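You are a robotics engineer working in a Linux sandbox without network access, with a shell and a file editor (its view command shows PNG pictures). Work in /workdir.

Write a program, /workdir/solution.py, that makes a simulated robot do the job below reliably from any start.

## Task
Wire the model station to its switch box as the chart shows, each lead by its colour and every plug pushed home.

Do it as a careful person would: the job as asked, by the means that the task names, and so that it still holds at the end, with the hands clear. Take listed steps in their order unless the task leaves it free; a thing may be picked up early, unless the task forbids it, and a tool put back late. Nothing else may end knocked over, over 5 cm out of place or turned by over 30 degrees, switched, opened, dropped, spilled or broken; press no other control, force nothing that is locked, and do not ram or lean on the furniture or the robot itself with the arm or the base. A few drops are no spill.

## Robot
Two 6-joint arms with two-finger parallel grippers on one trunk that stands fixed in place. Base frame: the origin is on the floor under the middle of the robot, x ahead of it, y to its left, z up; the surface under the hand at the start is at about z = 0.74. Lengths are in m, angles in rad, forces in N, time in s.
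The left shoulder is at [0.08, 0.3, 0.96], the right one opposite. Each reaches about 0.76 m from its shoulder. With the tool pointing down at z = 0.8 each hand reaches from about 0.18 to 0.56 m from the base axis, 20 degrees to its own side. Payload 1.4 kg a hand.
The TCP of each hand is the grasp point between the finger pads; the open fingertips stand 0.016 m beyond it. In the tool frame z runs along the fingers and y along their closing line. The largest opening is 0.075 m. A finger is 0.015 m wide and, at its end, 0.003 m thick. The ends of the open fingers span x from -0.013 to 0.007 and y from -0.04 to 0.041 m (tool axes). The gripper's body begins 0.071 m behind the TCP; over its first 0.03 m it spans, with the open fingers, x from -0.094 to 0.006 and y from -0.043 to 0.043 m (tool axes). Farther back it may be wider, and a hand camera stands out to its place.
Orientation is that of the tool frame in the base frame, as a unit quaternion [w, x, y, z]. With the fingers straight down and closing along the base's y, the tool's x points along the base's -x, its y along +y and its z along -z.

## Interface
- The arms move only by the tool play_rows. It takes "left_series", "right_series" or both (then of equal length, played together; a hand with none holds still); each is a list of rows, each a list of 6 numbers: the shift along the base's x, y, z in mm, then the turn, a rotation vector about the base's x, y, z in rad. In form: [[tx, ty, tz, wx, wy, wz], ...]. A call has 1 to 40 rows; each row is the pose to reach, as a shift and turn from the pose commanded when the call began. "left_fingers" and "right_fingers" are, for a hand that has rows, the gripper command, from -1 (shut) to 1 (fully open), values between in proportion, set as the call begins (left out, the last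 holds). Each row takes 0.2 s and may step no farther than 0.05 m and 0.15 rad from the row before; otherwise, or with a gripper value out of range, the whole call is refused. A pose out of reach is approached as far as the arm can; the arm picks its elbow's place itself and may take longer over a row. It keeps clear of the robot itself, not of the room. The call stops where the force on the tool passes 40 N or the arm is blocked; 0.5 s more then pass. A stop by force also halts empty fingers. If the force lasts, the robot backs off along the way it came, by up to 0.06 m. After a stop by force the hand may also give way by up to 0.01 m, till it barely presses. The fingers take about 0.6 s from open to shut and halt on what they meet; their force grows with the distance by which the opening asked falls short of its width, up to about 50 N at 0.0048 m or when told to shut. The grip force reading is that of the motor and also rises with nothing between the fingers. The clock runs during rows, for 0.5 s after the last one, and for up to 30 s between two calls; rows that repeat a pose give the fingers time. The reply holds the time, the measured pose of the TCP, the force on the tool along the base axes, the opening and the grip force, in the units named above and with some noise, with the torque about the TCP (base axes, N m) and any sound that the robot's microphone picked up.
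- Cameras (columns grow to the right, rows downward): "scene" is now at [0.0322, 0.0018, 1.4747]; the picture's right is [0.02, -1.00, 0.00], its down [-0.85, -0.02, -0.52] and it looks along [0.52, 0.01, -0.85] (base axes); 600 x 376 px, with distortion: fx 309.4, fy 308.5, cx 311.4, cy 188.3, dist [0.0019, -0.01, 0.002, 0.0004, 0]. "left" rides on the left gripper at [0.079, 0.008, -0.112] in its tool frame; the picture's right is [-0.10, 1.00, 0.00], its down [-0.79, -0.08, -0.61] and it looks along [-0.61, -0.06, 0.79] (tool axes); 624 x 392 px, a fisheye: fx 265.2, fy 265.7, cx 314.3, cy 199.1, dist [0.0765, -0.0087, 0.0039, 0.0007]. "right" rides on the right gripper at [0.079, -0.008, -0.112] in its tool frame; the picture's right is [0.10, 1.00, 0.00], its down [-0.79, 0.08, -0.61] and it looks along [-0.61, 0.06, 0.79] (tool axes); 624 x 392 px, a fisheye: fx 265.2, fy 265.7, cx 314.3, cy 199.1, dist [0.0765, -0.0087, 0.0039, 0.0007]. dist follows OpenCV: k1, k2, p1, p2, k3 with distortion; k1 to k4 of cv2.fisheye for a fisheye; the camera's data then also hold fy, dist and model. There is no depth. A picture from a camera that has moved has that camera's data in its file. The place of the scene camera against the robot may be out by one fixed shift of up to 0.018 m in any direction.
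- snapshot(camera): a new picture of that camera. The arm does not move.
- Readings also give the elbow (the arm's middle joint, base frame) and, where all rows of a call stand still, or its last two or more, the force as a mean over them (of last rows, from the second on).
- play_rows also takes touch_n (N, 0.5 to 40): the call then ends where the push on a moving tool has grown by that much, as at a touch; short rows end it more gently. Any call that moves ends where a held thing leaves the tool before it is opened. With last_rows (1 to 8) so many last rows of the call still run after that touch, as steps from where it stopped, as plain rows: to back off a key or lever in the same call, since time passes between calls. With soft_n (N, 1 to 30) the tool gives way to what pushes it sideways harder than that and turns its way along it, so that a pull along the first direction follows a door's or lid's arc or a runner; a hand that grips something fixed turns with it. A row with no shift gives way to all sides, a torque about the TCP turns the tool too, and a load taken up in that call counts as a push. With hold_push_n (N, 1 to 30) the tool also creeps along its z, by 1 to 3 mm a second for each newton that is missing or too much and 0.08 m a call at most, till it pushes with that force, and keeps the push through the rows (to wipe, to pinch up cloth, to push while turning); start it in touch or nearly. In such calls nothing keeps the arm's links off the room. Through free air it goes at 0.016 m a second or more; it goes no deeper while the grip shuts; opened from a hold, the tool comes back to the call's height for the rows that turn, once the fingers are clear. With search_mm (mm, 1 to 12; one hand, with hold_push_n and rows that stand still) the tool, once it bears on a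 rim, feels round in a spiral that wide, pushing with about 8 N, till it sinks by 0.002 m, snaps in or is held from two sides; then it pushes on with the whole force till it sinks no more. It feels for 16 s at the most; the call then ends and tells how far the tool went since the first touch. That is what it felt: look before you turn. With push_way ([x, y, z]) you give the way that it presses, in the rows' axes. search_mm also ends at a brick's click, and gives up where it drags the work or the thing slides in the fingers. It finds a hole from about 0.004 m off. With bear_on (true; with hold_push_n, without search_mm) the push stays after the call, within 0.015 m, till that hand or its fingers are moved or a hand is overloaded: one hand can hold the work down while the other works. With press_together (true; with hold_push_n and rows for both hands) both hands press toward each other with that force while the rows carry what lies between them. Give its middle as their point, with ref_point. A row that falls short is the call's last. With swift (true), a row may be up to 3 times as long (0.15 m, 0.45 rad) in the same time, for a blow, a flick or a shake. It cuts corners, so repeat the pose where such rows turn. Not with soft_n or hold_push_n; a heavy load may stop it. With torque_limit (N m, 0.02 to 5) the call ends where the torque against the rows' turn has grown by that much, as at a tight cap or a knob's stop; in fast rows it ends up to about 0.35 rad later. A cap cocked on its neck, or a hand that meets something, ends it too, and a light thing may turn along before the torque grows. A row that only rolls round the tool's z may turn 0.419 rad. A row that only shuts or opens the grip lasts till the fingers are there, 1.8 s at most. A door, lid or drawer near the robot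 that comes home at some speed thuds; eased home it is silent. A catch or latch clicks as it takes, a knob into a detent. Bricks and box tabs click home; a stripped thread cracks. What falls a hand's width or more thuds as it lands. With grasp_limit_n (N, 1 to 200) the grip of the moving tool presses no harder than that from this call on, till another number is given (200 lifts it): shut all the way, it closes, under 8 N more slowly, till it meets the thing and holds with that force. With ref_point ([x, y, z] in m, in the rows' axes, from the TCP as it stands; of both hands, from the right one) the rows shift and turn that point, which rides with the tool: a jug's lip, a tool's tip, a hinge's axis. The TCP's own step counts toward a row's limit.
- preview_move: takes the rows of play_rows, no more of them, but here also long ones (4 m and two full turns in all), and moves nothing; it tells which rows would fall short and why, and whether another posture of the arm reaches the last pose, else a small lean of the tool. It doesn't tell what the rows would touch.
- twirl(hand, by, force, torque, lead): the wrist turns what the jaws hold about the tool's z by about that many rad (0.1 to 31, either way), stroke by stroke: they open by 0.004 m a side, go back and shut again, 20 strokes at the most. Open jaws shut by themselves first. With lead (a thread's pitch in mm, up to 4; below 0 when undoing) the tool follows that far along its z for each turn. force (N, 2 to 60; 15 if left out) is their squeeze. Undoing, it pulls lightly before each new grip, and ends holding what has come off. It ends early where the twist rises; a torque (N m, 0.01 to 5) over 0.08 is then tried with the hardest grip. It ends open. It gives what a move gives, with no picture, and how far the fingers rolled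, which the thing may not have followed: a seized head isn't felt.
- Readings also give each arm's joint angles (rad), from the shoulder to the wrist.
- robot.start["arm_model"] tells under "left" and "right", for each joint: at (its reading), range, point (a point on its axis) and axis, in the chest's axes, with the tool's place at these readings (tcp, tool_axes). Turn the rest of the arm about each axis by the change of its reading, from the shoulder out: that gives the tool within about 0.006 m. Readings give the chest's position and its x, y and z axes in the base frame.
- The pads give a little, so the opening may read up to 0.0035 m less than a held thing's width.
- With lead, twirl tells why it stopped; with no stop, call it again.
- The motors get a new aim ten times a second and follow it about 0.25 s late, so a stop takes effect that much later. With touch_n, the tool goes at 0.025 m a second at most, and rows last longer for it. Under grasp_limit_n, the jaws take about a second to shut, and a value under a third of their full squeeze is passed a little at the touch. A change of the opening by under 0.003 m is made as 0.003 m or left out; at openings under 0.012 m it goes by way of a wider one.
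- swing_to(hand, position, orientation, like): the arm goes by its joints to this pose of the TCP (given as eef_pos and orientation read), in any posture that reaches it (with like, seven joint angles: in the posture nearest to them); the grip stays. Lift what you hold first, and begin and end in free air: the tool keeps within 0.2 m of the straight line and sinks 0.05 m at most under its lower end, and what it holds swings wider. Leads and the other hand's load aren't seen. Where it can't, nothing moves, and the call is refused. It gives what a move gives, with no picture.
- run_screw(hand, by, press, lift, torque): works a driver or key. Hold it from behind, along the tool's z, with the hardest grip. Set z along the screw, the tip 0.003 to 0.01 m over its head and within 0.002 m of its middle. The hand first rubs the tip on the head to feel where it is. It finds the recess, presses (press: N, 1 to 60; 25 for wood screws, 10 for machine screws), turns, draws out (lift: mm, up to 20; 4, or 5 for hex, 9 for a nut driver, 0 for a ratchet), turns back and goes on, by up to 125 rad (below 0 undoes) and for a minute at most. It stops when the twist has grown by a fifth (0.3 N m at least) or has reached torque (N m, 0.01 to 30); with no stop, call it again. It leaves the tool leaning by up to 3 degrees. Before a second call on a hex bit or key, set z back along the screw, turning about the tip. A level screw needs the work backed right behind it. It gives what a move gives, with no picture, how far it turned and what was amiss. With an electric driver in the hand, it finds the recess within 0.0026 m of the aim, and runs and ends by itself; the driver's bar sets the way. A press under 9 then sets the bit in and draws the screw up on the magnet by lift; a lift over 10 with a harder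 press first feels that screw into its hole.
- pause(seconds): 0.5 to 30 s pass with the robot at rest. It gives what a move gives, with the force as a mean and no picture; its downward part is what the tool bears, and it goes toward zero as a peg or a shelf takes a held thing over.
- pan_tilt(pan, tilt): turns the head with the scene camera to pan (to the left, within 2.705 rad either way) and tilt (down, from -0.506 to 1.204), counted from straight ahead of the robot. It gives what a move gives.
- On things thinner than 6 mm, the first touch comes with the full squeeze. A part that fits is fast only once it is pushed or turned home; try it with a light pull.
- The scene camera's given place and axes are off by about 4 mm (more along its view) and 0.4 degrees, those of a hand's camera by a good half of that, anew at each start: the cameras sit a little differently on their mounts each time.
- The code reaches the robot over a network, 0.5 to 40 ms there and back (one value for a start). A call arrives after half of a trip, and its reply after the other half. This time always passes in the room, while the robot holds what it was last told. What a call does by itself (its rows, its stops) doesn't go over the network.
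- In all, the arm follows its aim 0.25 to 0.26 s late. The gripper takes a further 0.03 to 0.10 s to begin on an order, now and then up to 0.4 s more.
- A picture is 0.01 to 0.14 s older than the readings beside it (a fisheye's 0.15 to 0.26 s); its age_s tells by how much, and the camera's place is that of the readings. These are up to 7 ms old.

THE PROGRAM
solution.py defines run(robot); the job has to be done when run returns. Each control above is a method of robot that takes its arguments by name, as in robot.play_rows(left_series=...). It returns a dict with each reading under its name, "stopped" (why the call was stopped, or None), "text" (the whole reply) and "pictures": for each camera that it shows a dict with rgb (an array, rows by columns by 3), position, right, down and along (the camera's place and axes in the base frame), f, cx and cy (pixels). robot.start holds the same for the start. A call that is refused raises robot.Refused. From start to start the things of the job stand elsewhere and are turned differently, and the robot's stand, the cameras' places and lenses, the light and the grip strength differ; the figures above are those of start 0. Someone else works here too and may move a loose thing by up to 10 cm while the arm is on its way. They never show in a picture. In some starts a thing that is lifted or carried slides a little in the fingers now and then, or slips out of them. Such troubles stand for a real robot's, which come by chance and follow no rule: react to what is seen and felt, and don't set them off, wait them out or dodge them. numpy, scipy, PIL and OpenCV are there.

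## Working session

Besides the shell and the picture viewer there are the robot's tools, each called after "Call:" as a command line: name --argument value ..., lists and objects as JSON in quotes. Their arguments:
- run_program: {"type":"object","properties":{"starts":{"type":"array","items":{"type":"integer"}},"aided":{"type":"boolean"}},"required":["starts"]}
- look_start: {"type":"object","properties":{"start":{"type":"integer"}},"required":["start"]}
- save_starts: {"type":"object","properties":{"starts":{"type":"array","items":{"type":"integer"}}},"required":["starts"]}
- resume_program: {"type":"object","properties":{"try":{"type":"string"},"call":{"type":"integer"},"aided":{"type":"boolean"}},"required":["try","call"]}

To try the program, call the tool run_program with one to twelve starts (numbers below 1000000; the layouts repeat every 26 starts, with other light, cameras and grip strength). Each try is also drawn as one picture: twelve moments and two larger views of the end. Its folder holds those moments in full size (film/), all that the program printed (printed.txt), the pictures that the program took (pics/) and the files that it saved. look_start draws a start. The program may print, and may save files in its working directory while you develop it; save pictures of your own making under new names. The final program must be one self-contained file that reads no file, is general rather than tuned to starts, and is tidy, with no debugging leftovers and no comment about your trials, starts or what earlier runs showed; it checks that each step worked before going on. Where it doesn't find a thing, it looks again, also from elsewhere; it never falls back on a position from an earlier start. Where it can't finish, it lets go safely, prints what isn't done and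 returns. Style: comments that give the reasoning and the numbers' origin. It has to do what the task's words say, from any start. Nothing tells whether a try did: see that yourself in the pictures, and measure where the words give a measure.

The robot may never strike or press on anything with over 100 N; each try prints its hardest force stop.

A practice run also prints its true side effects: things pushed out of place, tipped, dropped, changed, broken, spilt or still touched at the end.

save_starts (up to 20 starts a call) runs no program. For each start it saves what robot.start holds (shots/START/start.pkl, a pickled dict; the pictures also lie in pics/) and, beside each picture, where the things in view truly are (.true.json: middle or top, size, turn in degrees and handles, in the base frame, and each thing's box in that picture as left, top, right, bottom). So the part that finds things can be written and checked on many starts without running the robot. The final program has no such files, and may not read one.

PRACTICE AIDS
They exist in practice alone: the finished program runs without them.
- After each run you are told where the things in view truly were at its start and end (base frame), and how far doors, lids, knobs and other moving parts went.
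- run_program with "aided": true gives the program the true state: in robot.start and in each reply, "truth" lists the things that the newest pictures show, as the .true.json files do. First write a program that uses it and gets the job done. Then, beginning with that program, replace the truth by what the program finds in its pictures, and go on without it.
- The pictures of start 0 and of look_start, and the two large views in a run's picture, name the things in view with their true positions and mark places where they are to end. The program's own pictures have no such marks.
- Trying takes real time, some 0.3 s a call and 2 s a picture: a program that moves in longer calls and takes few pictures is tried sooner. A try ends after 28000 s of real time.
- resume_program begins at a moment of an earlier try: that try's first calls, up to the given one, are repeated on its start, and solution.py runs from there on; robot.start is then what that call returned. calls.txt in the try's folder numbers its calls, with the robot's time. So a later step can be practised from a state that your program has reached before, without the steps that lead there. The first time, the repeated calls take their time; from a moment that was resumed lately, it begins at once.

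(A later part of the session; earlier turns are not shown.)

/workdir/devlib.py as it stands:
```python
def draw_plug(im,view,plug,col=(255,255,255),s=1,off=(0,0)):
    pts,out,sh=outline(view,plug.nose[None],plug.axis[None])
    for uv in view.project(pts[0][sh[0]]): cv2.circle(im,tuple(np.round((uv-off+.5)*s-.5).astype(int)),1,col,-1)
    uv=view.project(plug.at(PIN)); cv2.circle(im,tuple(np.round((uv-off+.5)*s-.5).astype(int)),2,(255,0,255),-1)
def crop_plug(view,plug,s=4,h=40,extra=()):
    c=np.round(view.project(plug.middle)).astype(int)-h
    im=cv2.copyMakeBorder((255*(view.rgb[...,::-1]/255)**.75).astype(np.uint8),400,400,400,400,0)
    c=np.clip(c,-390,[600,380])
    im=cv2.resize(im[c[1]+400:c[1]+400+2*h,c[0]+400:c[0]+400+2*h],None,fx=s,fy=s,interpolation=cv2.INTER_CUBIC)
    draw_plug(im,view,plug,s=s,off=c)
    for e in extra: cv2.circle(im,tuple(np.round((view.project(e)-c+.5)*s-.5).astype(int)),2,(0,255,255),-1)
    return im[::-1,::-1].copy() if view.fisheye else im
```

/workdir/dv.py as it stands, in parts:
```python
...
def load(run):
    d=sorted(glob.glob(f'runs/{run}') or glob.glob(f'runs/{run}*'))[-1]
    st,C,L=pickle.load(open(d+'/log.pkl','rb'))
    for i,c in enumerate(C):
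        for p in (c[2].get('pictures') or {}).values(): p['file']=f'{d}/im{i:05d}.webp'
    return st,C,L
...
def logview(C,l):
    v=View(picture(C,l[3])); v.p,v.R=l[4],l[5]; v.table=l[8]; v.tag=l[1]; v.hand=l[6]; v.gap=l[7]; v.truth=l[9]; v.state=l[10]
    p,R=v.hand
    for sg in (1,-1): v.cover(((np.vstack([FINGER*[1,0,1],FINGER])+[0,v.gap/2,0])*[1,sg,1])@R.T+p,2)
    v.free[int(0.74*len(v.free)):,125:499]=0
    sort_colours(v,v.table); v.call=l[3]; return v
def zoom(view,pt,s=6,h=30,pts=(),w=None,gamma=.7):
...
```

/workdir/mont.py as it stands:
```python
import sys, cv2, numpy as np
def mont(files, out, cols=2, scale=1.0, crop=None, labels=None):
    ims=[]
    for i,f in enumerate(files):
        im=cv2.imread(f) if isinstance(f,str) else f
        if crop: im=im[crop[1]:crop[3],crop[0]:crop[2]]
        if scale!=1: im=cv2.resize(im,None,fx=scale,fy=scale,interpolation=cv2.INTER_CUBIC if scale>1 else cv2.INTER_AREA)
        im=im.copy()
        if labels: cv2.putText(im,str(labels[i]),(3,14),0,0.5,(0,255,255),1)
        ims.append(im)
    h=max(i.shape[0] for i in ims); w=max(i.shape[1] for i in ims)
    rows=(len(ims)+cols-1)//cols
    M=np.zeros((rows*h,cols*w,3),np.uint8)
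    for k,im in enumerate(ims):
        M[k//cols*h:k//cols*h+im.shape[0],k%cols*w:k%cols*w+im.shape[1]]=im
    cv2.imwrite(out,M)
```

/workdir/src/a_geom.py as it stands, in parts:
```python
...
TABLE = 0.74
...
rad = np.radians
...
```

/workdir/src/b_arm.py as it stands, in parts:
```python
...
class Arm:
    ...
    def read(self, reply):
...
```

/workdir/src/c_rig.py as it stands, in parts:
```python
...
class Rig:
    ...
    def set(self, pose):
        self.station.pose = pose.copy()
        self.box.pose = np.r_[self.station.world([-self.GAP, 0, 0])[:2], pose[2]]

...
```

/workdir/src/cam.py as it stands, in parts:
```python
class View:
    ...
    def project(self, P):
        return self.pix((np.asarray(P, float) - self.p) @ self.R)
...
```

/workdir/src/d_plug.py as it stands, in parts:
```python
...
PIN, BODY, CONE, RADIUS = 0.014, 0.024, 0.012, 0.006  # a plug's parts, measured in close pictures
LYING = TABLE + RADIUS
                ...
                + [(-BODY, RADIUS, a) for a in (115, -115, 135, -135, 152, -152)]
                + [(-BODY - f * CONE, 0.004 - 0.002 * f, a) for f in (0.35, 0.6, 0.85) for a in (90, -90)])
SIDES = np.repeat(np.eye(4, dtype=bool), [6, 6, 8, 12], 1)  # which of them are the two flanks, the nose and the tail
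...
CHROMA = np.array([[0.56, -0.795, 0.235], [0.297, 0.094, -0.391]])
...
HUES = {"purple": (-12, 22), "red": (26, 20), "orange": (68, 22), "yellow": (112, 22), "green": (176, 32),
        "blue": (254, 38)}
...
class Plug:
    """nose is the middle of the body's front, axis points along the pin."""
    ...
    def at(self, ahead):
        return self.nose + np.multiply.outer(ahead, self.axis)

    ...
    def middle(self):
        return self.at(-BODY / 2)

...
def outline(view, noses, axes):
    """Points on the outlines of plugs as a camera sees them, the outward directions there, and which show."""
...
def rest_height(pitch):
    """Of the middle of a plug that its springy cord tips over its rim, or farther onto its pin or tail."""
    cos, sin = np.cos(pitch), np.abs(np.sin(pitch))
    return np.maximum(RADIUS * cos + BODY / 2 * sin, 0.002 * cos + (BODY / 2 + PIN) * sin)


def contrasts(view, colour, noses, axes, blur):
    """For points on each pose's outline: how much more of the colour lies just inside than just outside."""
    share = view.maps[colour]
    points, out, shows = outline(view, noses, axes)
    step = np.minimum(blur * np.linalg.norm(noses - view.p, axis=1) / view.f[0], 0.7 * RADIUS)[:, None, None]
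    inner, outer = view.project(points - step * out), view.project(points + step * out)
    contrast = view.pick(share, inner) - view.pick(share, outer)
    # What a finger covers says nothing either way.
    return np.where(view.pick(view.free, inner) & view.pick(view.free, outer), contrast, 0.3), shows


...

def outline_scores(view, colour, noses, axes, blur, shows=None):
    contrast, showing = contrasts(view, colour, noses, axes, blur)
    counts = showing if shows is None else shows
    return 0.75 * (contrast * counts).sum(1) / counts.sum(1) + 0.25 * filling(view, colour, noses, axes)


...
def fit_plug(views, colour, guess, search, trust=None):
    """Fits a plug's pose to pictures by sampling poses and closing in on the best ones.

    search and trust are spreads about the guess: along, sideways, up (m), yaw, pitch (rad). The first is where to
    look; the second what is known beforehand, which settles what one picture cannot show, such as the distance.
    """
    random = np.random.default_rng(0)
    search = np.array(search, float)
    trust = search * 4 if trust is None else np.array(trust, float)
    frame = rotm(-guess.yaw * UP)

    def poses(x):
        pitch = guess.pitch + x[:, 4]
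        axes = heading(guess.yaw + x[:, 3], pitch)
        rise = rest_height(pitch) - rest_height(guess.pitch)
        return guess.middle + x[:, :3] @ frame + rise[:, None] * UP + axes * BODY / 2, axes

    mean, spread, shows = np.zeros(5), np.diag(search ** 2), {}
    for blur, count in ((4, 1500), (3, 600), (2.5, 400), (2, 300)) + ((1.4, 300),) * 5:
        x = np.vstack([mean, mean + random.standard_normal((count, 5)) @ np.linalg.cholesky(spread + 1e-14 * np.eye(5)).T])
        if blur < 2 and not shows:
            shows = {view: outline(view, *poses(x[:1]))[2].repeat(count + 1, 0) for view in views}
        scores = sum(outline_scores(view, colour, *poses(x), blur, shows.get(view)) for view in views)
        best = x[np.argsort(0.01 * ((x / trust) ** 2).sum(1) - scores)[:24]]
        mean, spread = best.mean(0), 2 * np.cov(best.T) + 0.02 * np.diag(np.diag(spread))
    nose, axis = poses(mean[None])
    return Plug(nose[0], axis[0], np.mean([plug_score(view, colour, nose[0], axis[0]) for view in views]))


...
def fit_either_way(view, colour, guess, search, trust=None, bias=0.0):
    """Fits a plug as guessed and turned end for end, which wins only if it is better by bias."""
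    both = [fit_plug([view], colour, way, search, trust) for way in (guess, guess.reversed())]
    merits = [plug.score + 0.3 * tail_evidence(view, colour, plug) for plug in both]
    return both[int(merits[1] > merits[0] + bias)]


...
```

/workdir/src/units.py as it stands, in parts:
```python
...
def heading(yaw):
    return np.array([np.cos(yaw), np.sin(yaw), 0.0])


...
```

```bash
cd /workdir && cat src/x2.py src/y_dev.py src/z_rec.py build.sh story.sh part.sh dv.py t45.py; ls runs | tail -40
```

```text
def run(robot):
    j = Job(robot)
    j.calibrate()
    arm = j.arms[1]
    # what is the commanded pose after a true shortfall, and after swing_to?
    j.park(arm)
    def show(tag): NOTE(tag, arm.chain.pose(arm.command)[0], arm.chain.pose(arm.q)[0], [l for l in arm.reply["text"].split("\n") if not l.startswith(("left", "right_", "chest", "head", "time"))])
    show("parked")
    p, R = arm.chain.pose(arm.command)
    arm.read(robot.play_rows(right_series=[[0, 0, 30 * k, 0, 0, 0] for k in (1, 2, 3, 4, 5, 6, 7, 7, 7)])); show("up")
    arm.read(robot.play_rows(right_series=[[0, 0, -30 * k, 0, 0, 0] for k in (1, 2, 3, 4, 4, 4)])); show("down120")
    from scipy.spatial.transform import Rotation
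    try:
        arm.read(robot.swing_to(hand="right", position=p.tolist(), orientation=np.roll(Rotation.from_matrix(R).as_quat(), 1).tolist())); show("swing")
        arm.play([arm.command], hold=3); show("still")
        arm.read(robot.swing_to(hand="right", position=p.tolist(), orientation=np.roll(Rotation.from_matrix(R).as_quat(), 1).tolist())); show("swing")
        arm.read(robot.swing_to(hand="right", position=p.tolist(), orientation=np.roll(Rotation.from_matrix(R).as_quat(), 1).tolist())); show("swing")
    except robot.Refused as e:
        NOTE("refused", str(e))
    q = arm.command
    arm.move([q + 0.1, q], hold=2); show("again")
    arm.move([q - 0.1, q], hold=2); show("again")
    j.search()
    for colour, berth in (("purple", (0.08, -0.29)), ("orange", (-0.07, -0.24)), ("blue", (-0.09, 0.16)), ("yellow", (0.13, 0.27)), ("red", (0.0, 0.3))):
      try:
        j.colour = colour
        if j.loose[colour]: j.survey(j.loose[colour][0].middle)
        opts = [(*j.choose_grip(pl, (colour, 0)), pl) for pl in j.loose[colour] if pl.score > 0.4]
        if not opts: continue
        cost, grip, plug = min(opts, key=lambda o: o[0])
        if grip is None: continue
        twin = next((o for o in j.loose[colour] if o is not plug), plug)
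        arm = grip.arm
        NOTE("grip", colour, arm.side, grip.part, np.degrees([grip.tilt, grip.lean, grip.skew]), grip.direct, plug.middle, twin.middle)
        held = j.pick(colour, plug, grip)
        def scene(tag):
            r = robot.snapshot(camera="scene"); NOTE(tag, arm.pose()[0], arm.gap, j.truth(colour))
        home = j.home(colour, 0)
        T = j.rig.box.world([*berth, 0])
        way = unit(T - home.at(-0.08) + 0.018 * UP)
        R = tool_axes(0, rad(35))
        a = np.r_[max(min(twin.middle[0] + 0.04, 0.55), 0.32), twin.middle[1], TABLE + 0.34]
        b = T + 0.026 * way + [0.06, 0, 0.34]
        p0, R0 = arm.pose()
        NOTE("rooms", arm.room(p0 + 0.1 * UP, R0), arm.room(a, R), arm.room(b, R))
        arm.go([(p0 + 0.03 * UP, R0), (a, R)], step=0.025, hold=3); scene("up")
        arm.go([(b, R)], step=0.02, hold=6); scene("over")
        c = home.at(-0.04) + 0.07 * UP
        poses = [(np.r_[b[:2] + (c - b)[:2] * u, b[2] + (c - b)[2] * w], R) for u, w in ((0, 0.16), (0.25, 0.26), (0.5, 0.42), (0.75, 0.65), (1, 1))]
        arm.go(poses[:3], step=0.015); scene("half")
        arm.go(poses[3:], step=0.015); scene("down")
        NOTE("aimed", T, np.degrees(np.arctan2(way[1], way[0])))
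        if grip.direct: j.insert(grip, (colour, 0), held)
        else: j.withdraw(arm)
        j.survey(T)
      except Setback as e:
        j.report((colour, 0), e); j.withdraw(arm)


LOG = []
def TRACE(arm, q):
    LOG.append(("move", arm.side, q.copy(), arm.q.copy(), len(arm.robot.calls) - 1))
    r = arm.reply
    if r["stopped"] or "out of reach" in r["text"]:
        print("STOP", len(arm.robot.calls), [l for l in r["text"].split("\n") if "stopped" in l or "reach" in l])
def SEEN(job, arm, v):
    v.call = len(job.robot.calls) - 1
    LOG.append(("view", "", arm.side, v.call, v.p, v.R, arm.pose(), arm.gap, job.tints[arm], job.robot.last.get("truth"), job.rig.state, v.tracked, getattr(v, "fit", None)))
def HELD(job, arm, v, colour, held, tag):
    LOG.append(("held", tag, colour, v.call, held.nose.copy(), held.axis.copy()))
def NOTE(*a):
    def f(x):
        if isinstance(x, (float, np.floating)): return "%.4g" % x
        if isinstance(x, (list, tuple)): return "(" + " ".join(f(y) for y in x) + ")"
        if isinstance(x, np.ndarray): return "[" + " ".join(("%.4f" if np.abs(x).max() < 1.001 else "%.1f") % y for y in x) + "]"
        return str(x)
    print(len(_REC[0].calls), *[f(x) for x in a], flush=True)
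def _truth(job, colour):
    return [(np.array(t["centre"]), t["tilt"]) for t in job.robot.last.get("truth") or [] if colour + " plug" in t["name"]] or ""
Job.truth = _truth
_REC = []


import pickle as _pk, traceback as _tb
np.set_printoptions(precision=4, suppress=True, linewidth=200)
CAP = 2400
class _Cap(BaseException): pass
class _Rec:
    def __init__(s, robot):
        s.robot, s.calls, s.start, s.Refused, s.n, s.last = robot, [], robot.start, robot.Refused, 0, robot.start
    def __getattr__(s, name):
        def call(**k):
            r = getattr(s.robot, name)(**k)
            d = dict(r)
            if d.get("pictures"):
                for c, p in d["pictures"].items():
                    cv2.imwrite(f"im{len(s.calls):05d}.webp", np.asarray(p["rgb"], np.uint8)[..., ::-1], [cv2.IMWRITE_WEBP_QUALITY, 101])
                d["pictures"] = {c: {**p, "rgb": None} for c, p in d["pictures"].items()}
            s.calls.append((name, k, d))
            if name == 'snapshot': s.last = r
            if (r.get("time_s") or 0) > CAP: raise _Cap()
            return r
        return call
_run = run
def run(robot):
    rec = _Rec(robot); _REC.append(rec)
    import sys, io
    out, sys.stdout = sys.stdout, open("dev.txt", "w")
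    try:
        _run(rec)
    except _Cap:
        print("!CAP")
    except Exception:
        print(_tb.format_exc()); raise
    finally:
        sys.stdout.close(); sys.stdout = out
        print("".join(l for l in open("dev.txt") if l.startswith("!"))[-120:])
        _pk.dump((dict(robot.start), rec.calls, globals().get("LOG")), open("log.pkl", "wb"))
#!/bin/bash
# usage: build.sh [extra files]
cat src/a_geom.py src/b_arm.py src/c_rig.py src/d_plug.py "$@" > solution.py
python -m py_compile solution.py
#!/bin/bash
# story.sh RUN [from to]: the grips, lays and setbacks of a try
awk -v a=${2:-0} -v b=${3:-99999} '{n=$1; sub(/^!/,"",n); if ($1=="STOP") n=$2; if (n+0>=a && n+0<=b) print}' runs/$1/dev.txt | grep -E "^[0-9]+ (grip|lay|eased)|^!|^STOP" | sed -E 's/ 0\.74[0-9]+\]/]/g; s/([0-9]\.[0-9]{3})[0-9]/\1/g; s/\.0([] ])/\1/g; s/ 0.008 / /; s/True/D/; s/False/R/; s/eased \[([-0-9.]+).*\] /in \1 /; s/hand out of reach, approached as far as the arm can//' | cut -c1-150
#!/bin/bash
awk -v a=$2 -v b=$3 '{n=$1; sub(/^!/,"",n); if ($1=="STOP") n=$2; if (n+0>=a && n+0<=b) print}' runs/$1/dev.txt | grep -vE "${4:- spot | options }" | sed -E 's/([0-9]\.[0-9]{3})[0-9]*/\1/g' | cut -c1-${5:-200}
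import pickle,time,sys,json,glob
from mont import *
for f in ('a_geom','b_arm','c_rig','d_plug'): exec(open(f'src/{f}.py').read())
exec(open('devlib.py').read())
np.set_printoptions(precision=4,suppress=True,linewidth=200)
def load(run):
    d=sorted(glob.glob(f'runs/{run}') or glob.glob(f'runs/{run}*'))[-1]
    st,C,L=pickle.load(open(d+'/log.pkl','rb'))
    for i,c in enumerate(C):
        for p in (c[2].get('pictures') or {}).values(): p['file']=f'{d}/im{i:05d}.webp'
    return st,C,L
def picture(C,i):
    (c,p),=C[i][2]['pictures'].items()
    return {**p,'rgb':cv2.imread(p['file'])[...,::-1] if p['rgb'] is None else cv2.imdecode(p['rgb'],1)}
def logview(C,l):
    v=View(picture(C,l[3])); v.p,v.R=l[4],l[5]; v.table=l[8]; v.tag=l[1]; v.hand=l[6]; v.gap=l[7]; v.truth=l[9]; v.state=l[10]
    p,R=v.hand
    for sg in (1,-1): v.cover(((np.vstack([FINGER*[1,0,1],FINGER])+[0,v.gap/2,0])*[1,sg,1])@R.T+p,2)
    v.free[int(0.74*len(v.free)):,125:499]=0
    sort_colours(v,v.table); v.call=l[3]; return v
def zoom(view,pt,s=6,h=30,pts=(),w=None,gamma=.7):
    w=w or h
    c=np.round(view.project(pt)).astype(int)-[w,h]
    im=cv2.copyMakeBorder((255*(view.rgb[...,::-1]/255)**gamma).astype(np.uint8),400,400,400,400,0)
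    c=np.clip(c,-390,[600,380])
    im=cv2.resize(im[c[1]+400:c[1]+400+2*h,c[0]+400:c[0]+400+2*w],None,fx=s,fy=s,interpolation=cv2.INTER_CUBIC)
    for e in pts: cv2.circle(im,tuple(np.round((view.project(e)-c+.5)*s-.5).astype(int)),2,(0,255,255),-1)
    return im[::-1,::-1].copy() if view.fisheye else im

COLOURS=['red','yellow','green','blue','orange','black','purple']
def colour_map(v,c): return v.maps[c]
def false(v):
    pal={'red':(255,0,0),'yellow':(255,255,0),'green':(0,200,0),'blue':(0,60,255),'orange':(255,128,0),'purple':(200,0,255),'black':(0,0,0)}
    out=np.full(v.rgb.shape,200.,np.float32)
    for c,p in pal.items(): out+=v.maps[c][...,None]*(np.array(p)-out)
    return out
from dv import *
st,C,L=load(sys.argv[1])
ims=[];labs=[]
for a in sys.argv[2:]:
    i=int(a)
    while not C[i][2].get('pictures'): i-=1
    p=picture(C,i); im=(255*(p['rgb'][...,::-1]/255)**.8).astype(np.uint8)
    im=im[::-1,::-1] if p.get('model')=='fisheye' else im
    ims.append(cv2.resize(im,(624,392))); labs.append(i)
mont(ims,'v/a.png',2 if len(ims)<7 else 3,1 if len(ims)<7 else .8,labels=labs)
005_start3
005_start4
005_start9
006_start21
007_start21
008_start21
009_start4
010_start4
011_start4
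012_start4
013_start4
014_start21
014_start4
015_start8
016_start0
016_start10
016_start13
016_start14
016_start16
016_start17
016_start19
016_start2
016_start21
016_start3
016_start4
016_start8
017_start0
017_start16
017_start21
017_start8
018_start10
018_start14
018_start16
018_start17
018_start19
018_start2
018_start21
018_start3
018_start44
018_start57
```

```bash
cd /workdir && ls runs/016_start0 runs/016_start0/film | head -40; for s in 0 10 13 14 16 17 19 2 21 3 4 8; do echo $s $(grep -E '^!seated' runs/016_start$s/dev.txt); done; cat t42.py; cat t59.py
```

```text
runs/016_start0:
calls.txt
dev.txt
film.png
printed.txt
solution.py
0 !seated 12 unsure {('green', 0)} missing {('blue', 0), ('blue', 1)} 25 12 1822
10 !seated 14 unsure set() missing set() 16 3 1081
13 !seated 14 unsure set() missing set() 18 5 1237
14
16 !seated 7 unsure set() missing {('green', 0), ('red', 1), ('green', 1), ('blue', 1), ('yellow', 1), ('orange', 1), ('yellow', 0)} 24 48 1729
17
19 !seated 9 unsure set() missing {('green', 1), ('purple', 1), ('green', 0), ('red', 1), ('purple', 0)} 30 34 3038
2 !seated 14 unsure {('blue', 1)} missing set() 35 16 2699
21
3 !seated 10 unsure set() missing {('orange', 0), ('black', 1), ('black', 0), ('orange', 1)} 27 20 1188
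4 !seated 11 unsure set() missing {('purple', 1), ('black', 0), ('black', 1)} 39 26 1533
8 !seated 10 unsure {('blue', 0)} missing {('red', 1), ('purple', 1), ('orange', 1), ('purple', 0)} 30 48 6068
from dv import *
P=pickle.load(open('poses.pkl','rb'))
ims=[]
rig=Rig([None,None])
S=[int(a) for a in sys.argv[1:]]
for s in S:
    st=pickle.load(open(f'shots/{s}/start.pkl','rb'))
    v=View(st['pictures']['scene']); rig.set(P[s])
    pts=rig.box.world(lattice(np.array([0.30,0.46,0]),np.array([0,-0.002,0]),np.array([-0.002,0,0]),460,250))
    im=(255*(v.sample(v.rgb,pts)[...,::-1]/255)**.8).astype(np.uint8).copy()
    ims.append(im)
mont(ims,'v/a.png',3,1,labels=S)
# two-view fits with free height and pitch on flat plugs
from dv import *
cons=pickle.load(open('cons2.pkl','rb')); rows=[]
for run in cons:
    st,C,L=load(run); V=[l for l in L if l[0]=='view']
    for a,b in zip(V,V[1:]):
        if a[7]<.04 and b[7]<.04 and b[3]==a[3]+2:
            va,vb=logview(C,a),logview(C,b); pad=b[6][0]+b[6][1]@[0,0,.011]
            e,col,x,y,yaw=min((np.hypot(x-pad[0],y-pad[1]),col,x,y,yaw) for col,pl in cons[run].items() for x,y,yaw,*_ in pl)
            ax=heading(rad(yaw)); g=Plug(np.array([x,y,LYING])+ax*BODY/2,ax)
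            p1=fit_either_way(va,col,g,(0.006,0.005,1e-4,0.1,0.2),(0.03,0.03,1e-4,0.5,0.2),0.1)
            p2=fit_plug([va,vb],col,p1,(0.004,0.001,0.004,0.04,0.12),(0.03,0.02,0.008,0.3,0.25))
            rows.append((col,p1.score,p2.score,np.degrees(p1.pitch),np.degrees(p2.pitch),(p2.middle[2]-TABLE-rest_height(p2.pitch))*1000,(a[4][2]-b[4][2])*1000,a[11],b[11],run,b[3],p1.axis@ax))
for col in COLOURS:
    A=np.array([r[1:6] for r in rows if r[0]==col]); print(col,len(A),A.mean(0).round(2),A.std(0).round(2),A[:,:2].min(0).round(2))
for r in rows:
    if abs(r[4])>4 or r[2]<.7 or abs(r[5])>4 or r[-1]<.9: print(r[0],np.round(r[1:7],2),r[7:11])ls: cannot access 'runs/016_start0/film': No such file or directory
```

View /workdir/start0/pics/000_scene.png

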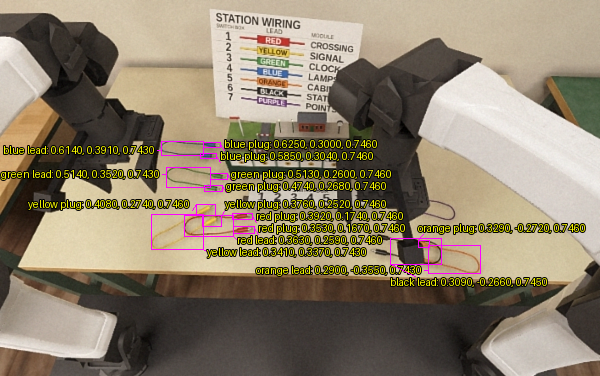

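```bash
cd /workdir && python t42.py 0 1 2 3 4 8 14 16 19 && cp v/a.png v/b.png
```

```text
(no output)
```

View /workdir/v/b.png

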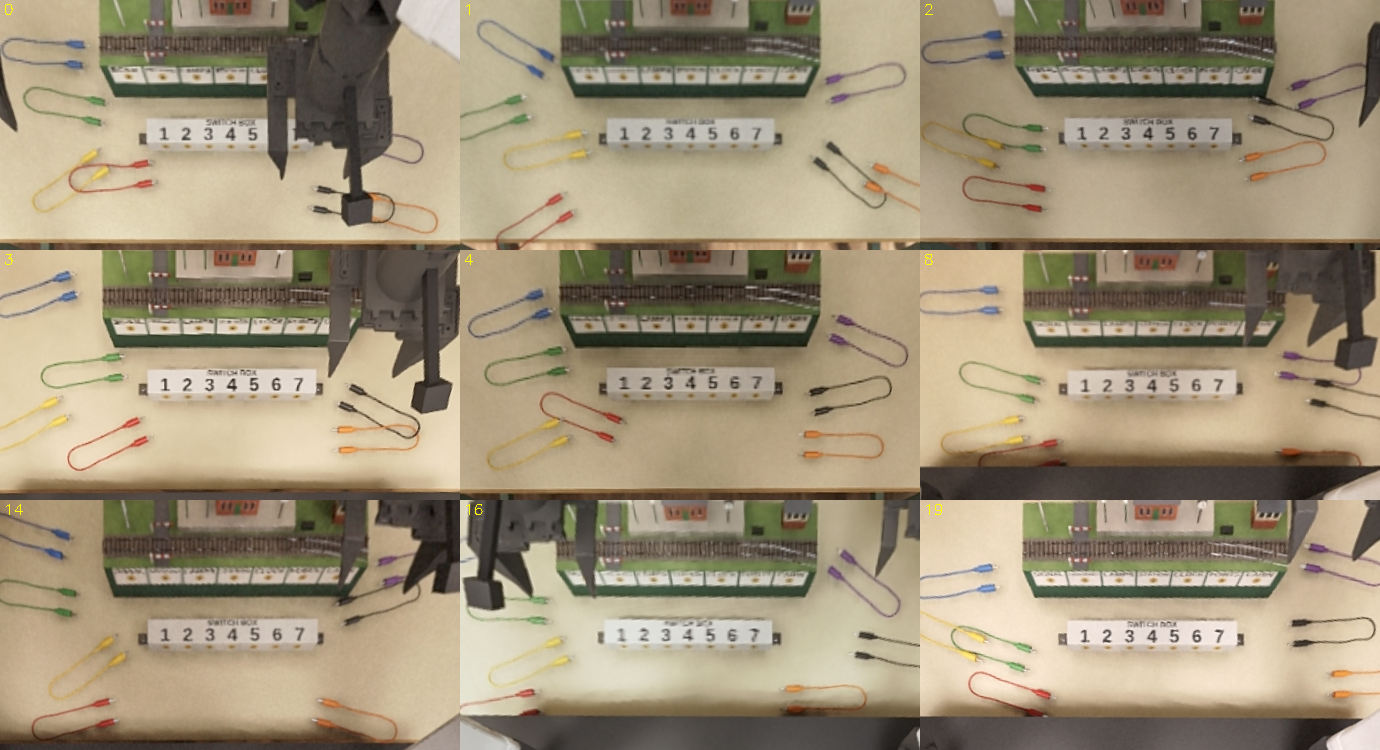

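View /workdir/runs/016_start10/film.png

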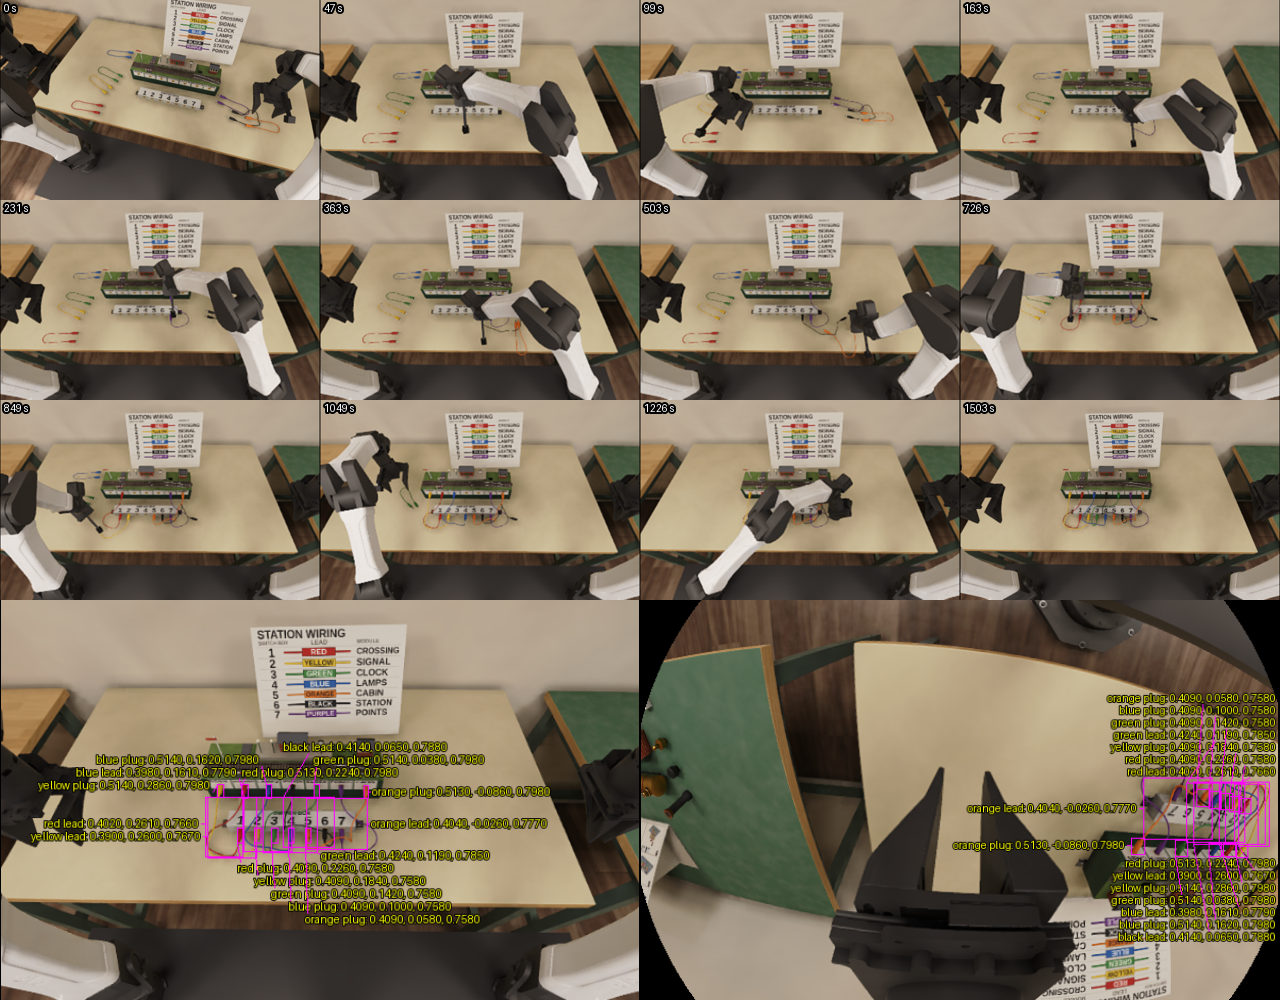

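```bash
cd /workdir && cat runs/01[678]_*/dev.txt | grep "^STOP" | sed -E 's/^STOP [0-9]+ //; s/[0-9]+(\.[0-9]+)?/N/g; s/left|right/S/g' | sort | uniq -c | sort -rn | head -20; cat runs/01[678]_*/dev.txt | grep "^STOP" | grep "out of reach" | shuf -n 12 --random-source=solution.py | cut -c1-330; grep -hE "^[0-9]+ (swing|still|again|up|down120|parked)" runs/017_start0/dev.txt | head -9 | cut -c1-400
```

```text
     14 ['stopped in row N (S hand): the force on the tool passed its limit at N N (the readings are from after the stop); the commanded pose is now the measured one']
     13 ["S hand out of reach, approached as far as the arm can: row N (row N: the arm can't take that pose from this posture; short by N m and N rad)"]
     11 ["S hand out of reach, approached as far as the arm can: row N (row N: the arm would meet the robot's body; short by N m and N rad)"]
      8 ['S hand out of reach, approached as far as the arm can: row N (row N: joint N at its end (N is at the shoulder); short by N m and N rad)']
      5 ['stopped in row N (S hand): the arm was blocked (hand on something outside); the commanded pose is now the measured one']
STOP 2053 ["left hand out of reach, approached as far as the arm can: row 1 (row 1: the arm would meet the robot's body; short by 0.006 m and 0.017 rad)"]
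STOP 2064 ['left hand out of reach, approached as far as the arm can: row 1 (row 1: joint 4 at its end (1 is at the shoulder); short by 0.011 m and 0.035 rad)']
STOP 5334 ["left hand out of reach, approached as far as the arm can: row 4 (row 4: the arm would meet the robot's body; short by 0.011 m and 0.0 rad)"]
STOP 1015 ['right hand out of reach, approached as far as the arm can: row 1 (row 1: joint 4 at its end (1 is at the shoulder); short by 0.018 m and 0.0 rad)']
STOP 498 ["left hand out of reach, approached as far as the arm can: row 21 (row 21: the arm would meet the robot's body; short by 0.008 m and 0.052 rad)"]
STOP 2054 ["left hand out of reach, approached as far as the arm can: row 3 (row 3: the arm would meet the robot's body; short by 0.008 m and 0.0 rad)"]
STOP 340 ["right hand out of reach, approached as far as the arm can: row 1 (row 1: the arm can't take that pose from this posture; short by 0.0 m and 0.07 rad)"]
STOP 790 ["left hand out of reach, approached as far as the arm can: row 1 (row 1: the arm can't take that pose from this posture; short by 0.0 m and 0.052 rad)"]
STOP 2056 ["left hand out of reach, approached as far as the arm can: row 1 (row 1: the arm would meet the robot's body; short by 0.02 m and 0.0 rad)"]
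STOP 37 ['right hand out of reach, approached as far as the arm can: row 3 (row 3: joint 4 at its end (1 is at the shoulder); short by 0.006 m and 0.052 rad)']
STOP 108 ["right hand out of reach, approached as far as the arm can: row 1 (row 1: the arm can't take that pose from this posture; short by 0.0 m and 0.052 rad)"]
STOP 912 ["left hand out of reach, approached as far as the arm can: row 13 (row 13: the arm can't take that pose from this posture; short by 0.01 m and 0.052 rad)"]
32 parked [0.2654 -0.4445 0.9987] [0.2648 -0.4458 0.9981] (right joints allow a turn about the tool's z of: [2.793, -1.571])
33 up [0.2654 -0.4445 0.9987] [0.3 -0.4 1.0] (right hand out of reach, approached as far as the arm can: row 2 (row 2: joint 4 at its end (1 is at the shoulder); short by 0.032 m and 0.0 rad) right joints allow a turn about the tool's z of: [2.793, -1.571])
34 down120 [0.2654 -0.4445 0.9987] [0.2654 -0.4466 0.9078] (right joints allow a turn about the tool's z of: [2.793, -1.571])
35 swing [0.2654 -0.4445 0.9987] [0.2637 -0.4450 0.9969] ()
36 still [0.2654 -0.4445 0.9987] [0.2637 -0.4450 0.9970] (right joints allow a turn about the tool's z of: [2.793, -1.571])
37 swing [0.2654 -0.4445 0.9987] [0.2637 -0.4450 0.9970] ()
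38 swing [0.2654 -0.4445 0.9987] [0.2637 -0.4450 0.9970] ()
39 again [0.2654 -0.4445 0.9987] [0.2646 -0.4434 0.9977] (right joints allow a turn about the tool's z of: [2.793, -1.571])
40 again [0.2654 -0.4445 0.9987] [0.2667 -0.4453 0.9999] (right joints allow a turn about the tool's z of: [2.793, -1.571])
```

```bash
cd /workdir && cat > t61.py <<'E'
# overlays of two-view fits
from dv import *
cons=pickle.load(open('cons2.pkl','rb')); ims=[]; labs=[]
run=list(cons)[int(sys.argv[1])]
st,C,L=load(run); V=[l for l in L if l[0]=='view']; done=set()
for a,b in zip(V,V[1:]):
    if a[7]<.04 and b[7]<.04 and b[3]==a[3]+2:
        va,vb=logview(C,a),logview(C,b); pad=b[6][0]+b[6][1]@[0,0,.011]
        e,col,x,y,yaw=min((np.hypot(x-pad[0],y-pad[1]),col,x,y,yaw) for col,pl in cons[run].items() for x,y,yaw,*_ in pl)
        if col in done: continue
        done.add(col)
        ax=heading(rad(yaw)); g=Plug(np.array([x,y,LYING])+ax*BODY/2,ax)
        p1=fit_either_way(va,col,g,(0.006,0.005,1e-4,0.1,1e-3),(0.03,0.03,1e-4,0.5,1e-3),0.1)
        p2=fit_plug([va,vb],col,p1,(0.004,0.001,0.004,0.04,1e-3),(0.03,0.02,0.008,0.3,1e-3))
        for v in (va,vb):
            P,o,s=outline(v,p2.nose[None],p2.axis[None])
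            ims.append(zoom(v,p2.at(-.018),4,32,P[0][s[0]],w=22)); labs.append(col)
            v.rgb=np.repeat(v.maps[col][...,None]*255,3,2)
            ims.append(zoom(v,p2.at(-.018),4,32,P[0][s[0]],w=22,gamma=1)); labs.append('')
mont(ims,'v/a.png',8,1,labels=labs)
E
python t61.py 0
```

```text
(no output)
```

View /workdir/v/a.png

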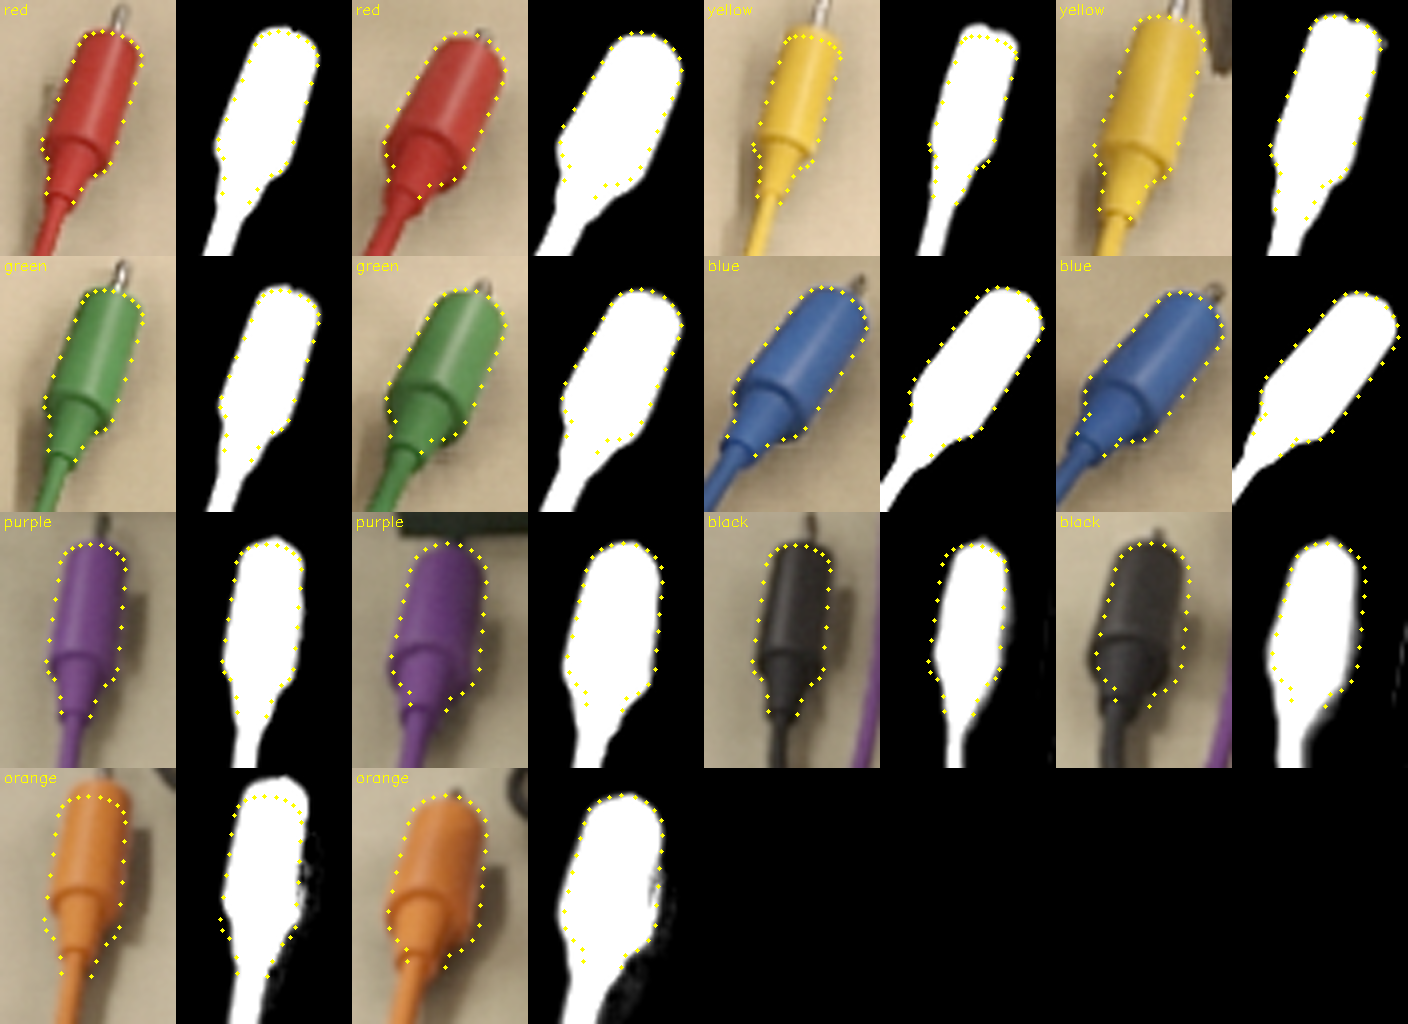

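```bash
cd /workdir && cat > t62.py <<'E'
from dv import *
import dv
cons=pickle.load(open('cons2.pkl','rb'))
def maps2(view,k):
    logs=np.log(view.shares); pink,warm=np.moveaxis(logs@CHROMA.T.astype(np.float32),-1,0)
    dark=np.maximum(-logs.max(-1),0); warmer=warm-np.clip(warm,-0.08,.11*dark)
    s=np.hypot(pink,warm).astype(np.float32)
    s1=np.hypot(pink,warmer).astype(np.float32)
    top=cv2.dilate(s1,np.ones((5,5)))
    v0=np.clip((s1-.04)/.18,0,1); v1=np.clip((s1-.04)/np.maximum(.18,k*top-.04),0,1)
    for c in HUES: view.maps[c]=view.m0[c]*v1/(v0+1e-6)
R={}
for run in list(cons)[int(sys.argv[1])::2]:
    st,C,L=load(run); V=[l for l in L if l[0]=='view']
    for a,b in zip(V,V[1:]):
        if a[7]<.04 and b[7]<.04 and b[3]==a[3]+2:
            va,vb=logview(C,a),logview(C,b); pad=b[6][0]+b[6][1]@[0,0,.011]
            va.m0,vb.m0=dict(va.maps),dict(vb.maps)
            e,col,x,y,yaw=min((np.hypot(x-pad[0],y-pad[1]),col,x,y,yaw) for col,pl in cons[run].items() for x,y,yaw,*_ in pl)
            ax=heading(rad(yaw)); g=Plug(np.array([x,y,LYING])+ax*BODY/2,ax)
            for k in (.6,.8,1.0):
                maps2(va,k); maps2(vb,k)
                p1=fit_plug([va],col,g,(0.006,0.005,1e-4,0.1,1e-3),(0.03,0.03,1e-4,0.5,1e-3))
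                p2=fit_plug([va,vb],col,p1,(0.004,0.001,0.004,0.04,0.15),(0.03,0.02,0.008,0.3,0.25))
                R.setdefault((k,col),[]).append((p1.score,p2.score,np.degrees(p2.pitch),(p2.middle[2]-TABLE-rest_height(p2.pitch))*1000))
pickle.dump(R,open(f'/tmp/r{sys.argv[1]}.pkl','wb'))
E
(python t62.py 0 & python t62.py 1; wait); python - <<'E'
import pickle,numpy as np
np.set_printoptions(precision=2,suppress=True)
a,b=[pickle.load(open(f'/tmp/r{i}.pkl','rb')) for i in (0,1)]
for k in sorted(a):
    A=np.array(a[k]+b.get(k,[])); print(k,len(A),'score',A[:,1].mean().round(2),'pitch',np.percentile(A[:,2],[0,25,50,75,100]).round(),'z',A[:,3].mean().round(1),A[:,3].std().round(1))
E
```

```text
(0.6, 'black') 10 score 0.85 pitch [-9. -2.  1.  2.  6.] z -5.1 3.2
(0.6, 'blue') 10 score 0.92 pitch [-5.  0.  2.  3.  7.] z -2.8 2.7
(0.6, 'green') 10 score 0.97 pitch [1. 5. 6. 7. 8.] z -2.1 2.4
(0.6, 'orange') 10 score 0.9 pitch [ 1.  4.  7.  8. 12.] z 0.5 3.0
(0.6, 'purple') 10 score 0.94 pitch [-2.  4.  6.  6.  7.] z -2.2 2.4
(0.6, 'red') 10 score 0.94 pitch [ 2.  2.  6.  6. 13.] z 0.2 2.8
(0.6, 'yellow') 10 score 0.93 pitch [-1.  3.  5.  8. 11.] z 1.1 3.1
(0.8, 'black') 10 score 0.85 pitch [-9. -2.  1.  2.  6.] z -5.1 3.2
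(0.8, 'blue') 10 score 0.88 pitch [-1. -0.  1.  3.  6.] z -4.4 3.0
(0.8, 'green') 10 score 0.92 pitch [0. 1. 3. 5. 7.] z -2.0 1.9
(0.8, 'orange') 10 score 0.86 pitch [1. 2. 3. 4. 9.] z -0.0 1.7
(0.8, 'purple') 10 score 0.9 pitch [-6.  2.  4.  4.  6.] z -3.0 1.6
(0.8, 'red') 10 score 0.9 pitch [ 1.  2.  3.  4. 11.] z -0.4 2.0
(0.8, 'yellow') 10 score 0.87 pitch [-2.  2.  4.  6.  8.] z 0.2 2.4
(1.0, 'black') 10 score 0.85 pitch [-9. -2.  1.  2.  6.] z -5.1 3.2
(1.0, 'blue') 10 score 0.71 pitch [-2. -1.  0.  2.  6.] z -4.7 3.2
(1.0, 'green') 10 score 0.74 pitch [-1. -0.  1.  2.  4.] z -1.7 1.7
(1.0, 'orange') 10 score 0.7 pitch [-2. -1.  1.  1.  5.] z 0.2 1.0
(1.0, 'purple') 10 score 0.72 pitch [-7.  1.  1.  3.  6.] z -3.3 1.7
(1.0, 'red') 10 score 0.74 pitch [-0.  1.  1.  2. 10.] z -0.5 1.5
(1.0, 'yellow') 10 score 0.7 pitch [-2. -1.  1.  5.  7.] z 0.3 2.3
```

```bash
cd /workdir && grep -hE "^[0-9]+ (down \[-?[0-9.]+ -?[0-9.]+ -?[0-9.]+\] \[|nose|grip)" runs/017_*/dev.txt | sed -E 's/\(\(.*//' | cut -c1-120; cat runs/016_*/dev.txt | grep -E "^[0-9]+ down" | python -c "
import sys,re,numpy as np
A=np.array([[float(x) for x in re.findall(r'-?[\d.]+',l)[1:4]] for l in sys.stdin]); print(len(A),np.percentile(A,[2,10,25,50,75,90,98],axis=0).T.round(1))"
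```

```text
66 grip purple right body [35.0 0.0 0.0] True [0.4759 -0.2477 0.7459] [0.4371 -0.2380 0.7459]
77 down [-0.1825 0.2273 0.4141] [2.5 0.1 5.7]
86 grip orange right body [35.0 0.0 0.0] True [0.2963 -0.2670 0.7461] [0.3356 -0.2763 0.7461]
97 down [0.1191 -0.1809 0.9339] [-1.4 0.8 6.7]
119 nose [-0.0083 0.0000 0.0192] [-0.0092 0.0010 0.0198] 0.3572 True 
142 grip blue left body [35.0 10.0 0.0] True [0.5968 0.2989 0.7459] [0.6369 0.2946 0.7459]
149 grip yellow left body [35.0 0.0 0.0] True [0.4193 0.2709 0.7461] [0.3864 0.2488 0.7460]
160 down [-2.0 -0.3 -0.6] [-0.9 -0.5 5.7]
169 grip red left body [35.0 0.0 0.0] True [0.4185 0.1741 0.7460] [0.3850 0.1647 0.7460]
180 down [-1.1 -0.1 1.0] [-1.7 0.1 6.3]
202 nose [-0.0082 0.0000 0.0191] [-0.0092 -0.0001 0.0206] 0.5036 True 
66 grip purple right body [0.0 0.0 10.0] True [0.3687 -0.3122 0.7459] [0.4079 -0.3190 0.7459]
70 grip orange right body [0.0000 0.0000 0.0000] True [0.2192 -0.3181 0.7460] [0.2192 -0.3181 0.7460]
81 down [-2.1 0.2 0.2] [-2.1 0.9 7.8]
102 nose [-0.0210 0.0000 0.0093] [-0.0196 0.0009 0.0081] 0.4365 True 
140 grip blue left body [0.0000 0.0000 0.0000] True [0.4908 0.2706 0.7459] [0.5295 0.2712 0.7459]
151 down [-3.1 -0.5 -4.7] [0.5 0.4 2.8]
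172 nose [-0.0210 0.0000 0.0044] [-0.0235 -0.0004 0.0079] 0.2771 True 
196 grip yellow left body [0.0000 0.0000 0.0000] True [0.2782 0.2260 0.7461] [0.2393 0.2174 0.7460]
207 down [-0.6 -0.6 -1.2] [-1.3 1.0 2.7]
228 nose [-0.0212 0.0000 0.0076] [-0.0210 -0.0002 0.0070] 0.3704 True 
265 grip red left body [0.0000 0.0000 0.0000] True [0.2330 0.1505 0.7460] [0.1937 0.1437 0.7460]
276 down [5.7 1.0 -0.2] [-1.2 1.3 4.3]
297 nose [-0.0215 0.0000 0.0090] [-0.0204 -0.0002 0.0073] 0.5412 True 
335 [[ -2.3  -1.2  -0.4   0.5   4.8  14.   20.3]
 [-10.   -3.4  -1.1  -0.2   0.4   1.3   4.1]
 [ -3.6  -0.8   0.2   1.1   2.5  11.3  13.8]]
```

```bash
cd /workdir && python - <<'E'
import re
s=open('src/d_plug.py').read()
s=s.replace('''def contrasts(view, colour, noses, axes, blur):''','''def contrasts(view, colour, noses, axes, blur, swell=0.0):''')
s=s.replace('''    inner, outer = view.project(points - step * out), view.project(points + step * out)
''','''    inner, outer = view.project(points + (swell - step) * out), view.project(points + (swell + step) * out)
''')
s=s.replace('''def outline_scores(view, colour, noses, axes, blur, shows=None):
    contrast, showing = contrasts(view, colour, noses, axes, blur)''','''def outline_scores(view, colour, noses, axes, blur, swell, shows):
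    contrast, showing = contrasts(view, colour, noses, axes, blur, swell)''')
s=s.replace('''    search = np.array(search, float)
    trust = search * 4 if trust is None else np.array(trust, float)
''','''    # Colour bleeds over an edge by up to a pixel. A sixth unknown takes that up, lest the plug seem nearer or longer.
    search = np.r_[search, 0.0002]
    trust = search * 4 if trust is None else np.r_[trust, 0.0008]
''')
s=s.replace("np.zeros(5), np.diag(search","np.zeros(6), np.diag(search").replace("standard_normal((count, 5)) @ np.linalg.cholesky(spread + 1e-14 * np.eye(5)).T])","standard_normal((count, 6)) @ np.linalg.cholesky(spread + 1e-14 * np.eye(6)).T])")
s=s.replace("*poses(x), blur, shows.get(view))","*poses(x), blur, x[:, 5:, None], shows.get(view))")
open('src/d_plug.py','w').write(s)
E
sed -i 's/for k in (.6,.8,1.0)/for k in (0,.7)/' t62.py
cat > t62r.py <<'E'
import pickle,numpy as np
np.set_printoptions(precision=2,suppress=True)
a,b=[pickle.load(open(f'/tmp/r{i}.pkl','rb')) for i in (0,1)]
for k in sorted(a):
    A=np.array(a[k]+b.get(k,[])); print(k,len(A),'score',A[:,1].mean().round(2),'pitch',np.percentile(A[:,2],[0,25,50,75,100]).round(),'z',A[:,3].mean().round(1),A[:,3].std().round(1))
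E
(python t62.py 0 & python t62.py 1; wait); python t62r.py
```

```text
(0, 'black') 10 score 0.81 pitch [-3.  3.  5.  6.  8.] z -2.9 1.5
(0, 'blue') 10 score 0.9 pitch [-6.  1.  3.  6.  9.] z -1.4 4.7
(0, 'green') 10 score 0.97 pitch [1. 5. 5. 6. 8.] z -2.4 2.0
(0, 'orange') 10 score 0.86 pitch [-1.  1.  2.  4.  6.] z -0.2 1.2
(0, 'purple') 10 score 0.93 pitch [-5.  3.  5.  6.  8.] z -3.8 1.8
(0, 'red') 10 score 0.89 pitch [1. 2. 4. 6. 8.] z -0.7 1.7
(0, 'yellow') 10 score 0.9 pitch [-1.  1.  3.  5.  6.] z -0.6 2.3
(0.7, 'black') 10 score 0.81 pitch [-3.  3.  5.  6.  8.] z -2.9 1.5
(0.7, 'blue') 10 score 0.88 pitch [-2.  2.  3.  6.  8.] z -1.5 4.9
(0.7, 'green') 10 score 0.96 pitch [0. 4. 5. 6. 8.] z -2.4 1.9
(0.7, 'orange') 10 score 0.87 pitch [-2.  0.  2.  3.  6.] z -0.4 0.8
(0.7, 'purple') 10 score 0.93 pitch [-6.  3.  4.  5.  7.] z -3.6 1.6
(0.7, 'red') 10 score 0.92 pitch [ 0.  2.  4.  6. 11.] z -0.9 1.4
(0.7, 'yellow') 10 score 0.9 pitch [-3. -0.  3.  5.  7.] z -0.6 2.2
```

```bash
cd /workdir && sed -i 's/for k in (0,.7)/for k in (0,)/' t62.py && sed -i 's/0.004 - 0.002 \* f, a/0.0044 - 0.0018 * f, a/' src/d_plug.py && (python t62.py 0 & python t62.py 1; wait); python t62r.py
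```

```text
(0, 'black') 10 score 0.82 pitch [-6.  1.  3.  4.  6.] z -2.3 1.5
(0, 'blue') 10 score 0.9 pitch [-3. -0.  2.  5.  6.] z -0.9 4.5
(0, 'green') 10 score 0.97 pitch [-0.  3.  4.  4.  5.] z -1.8 1.8
(0, 'orange') 10 score 0.89 pitch [-4. -3.  1.  2.  3.] z 0.4 1.1
(0, 'purple') 10 score 0.94 pitch [-6.  2.  3.  4.  5.] z -3.1 1.8
(0, 'red') 10 score 0.91 pitch [-1.  1.  3.  4.  6.] z -0.4 1.4
(0, 'yellow') 10 score 0.92 pitch [-4. -1.  2.  3.  5.] z -0.0 2.2
```

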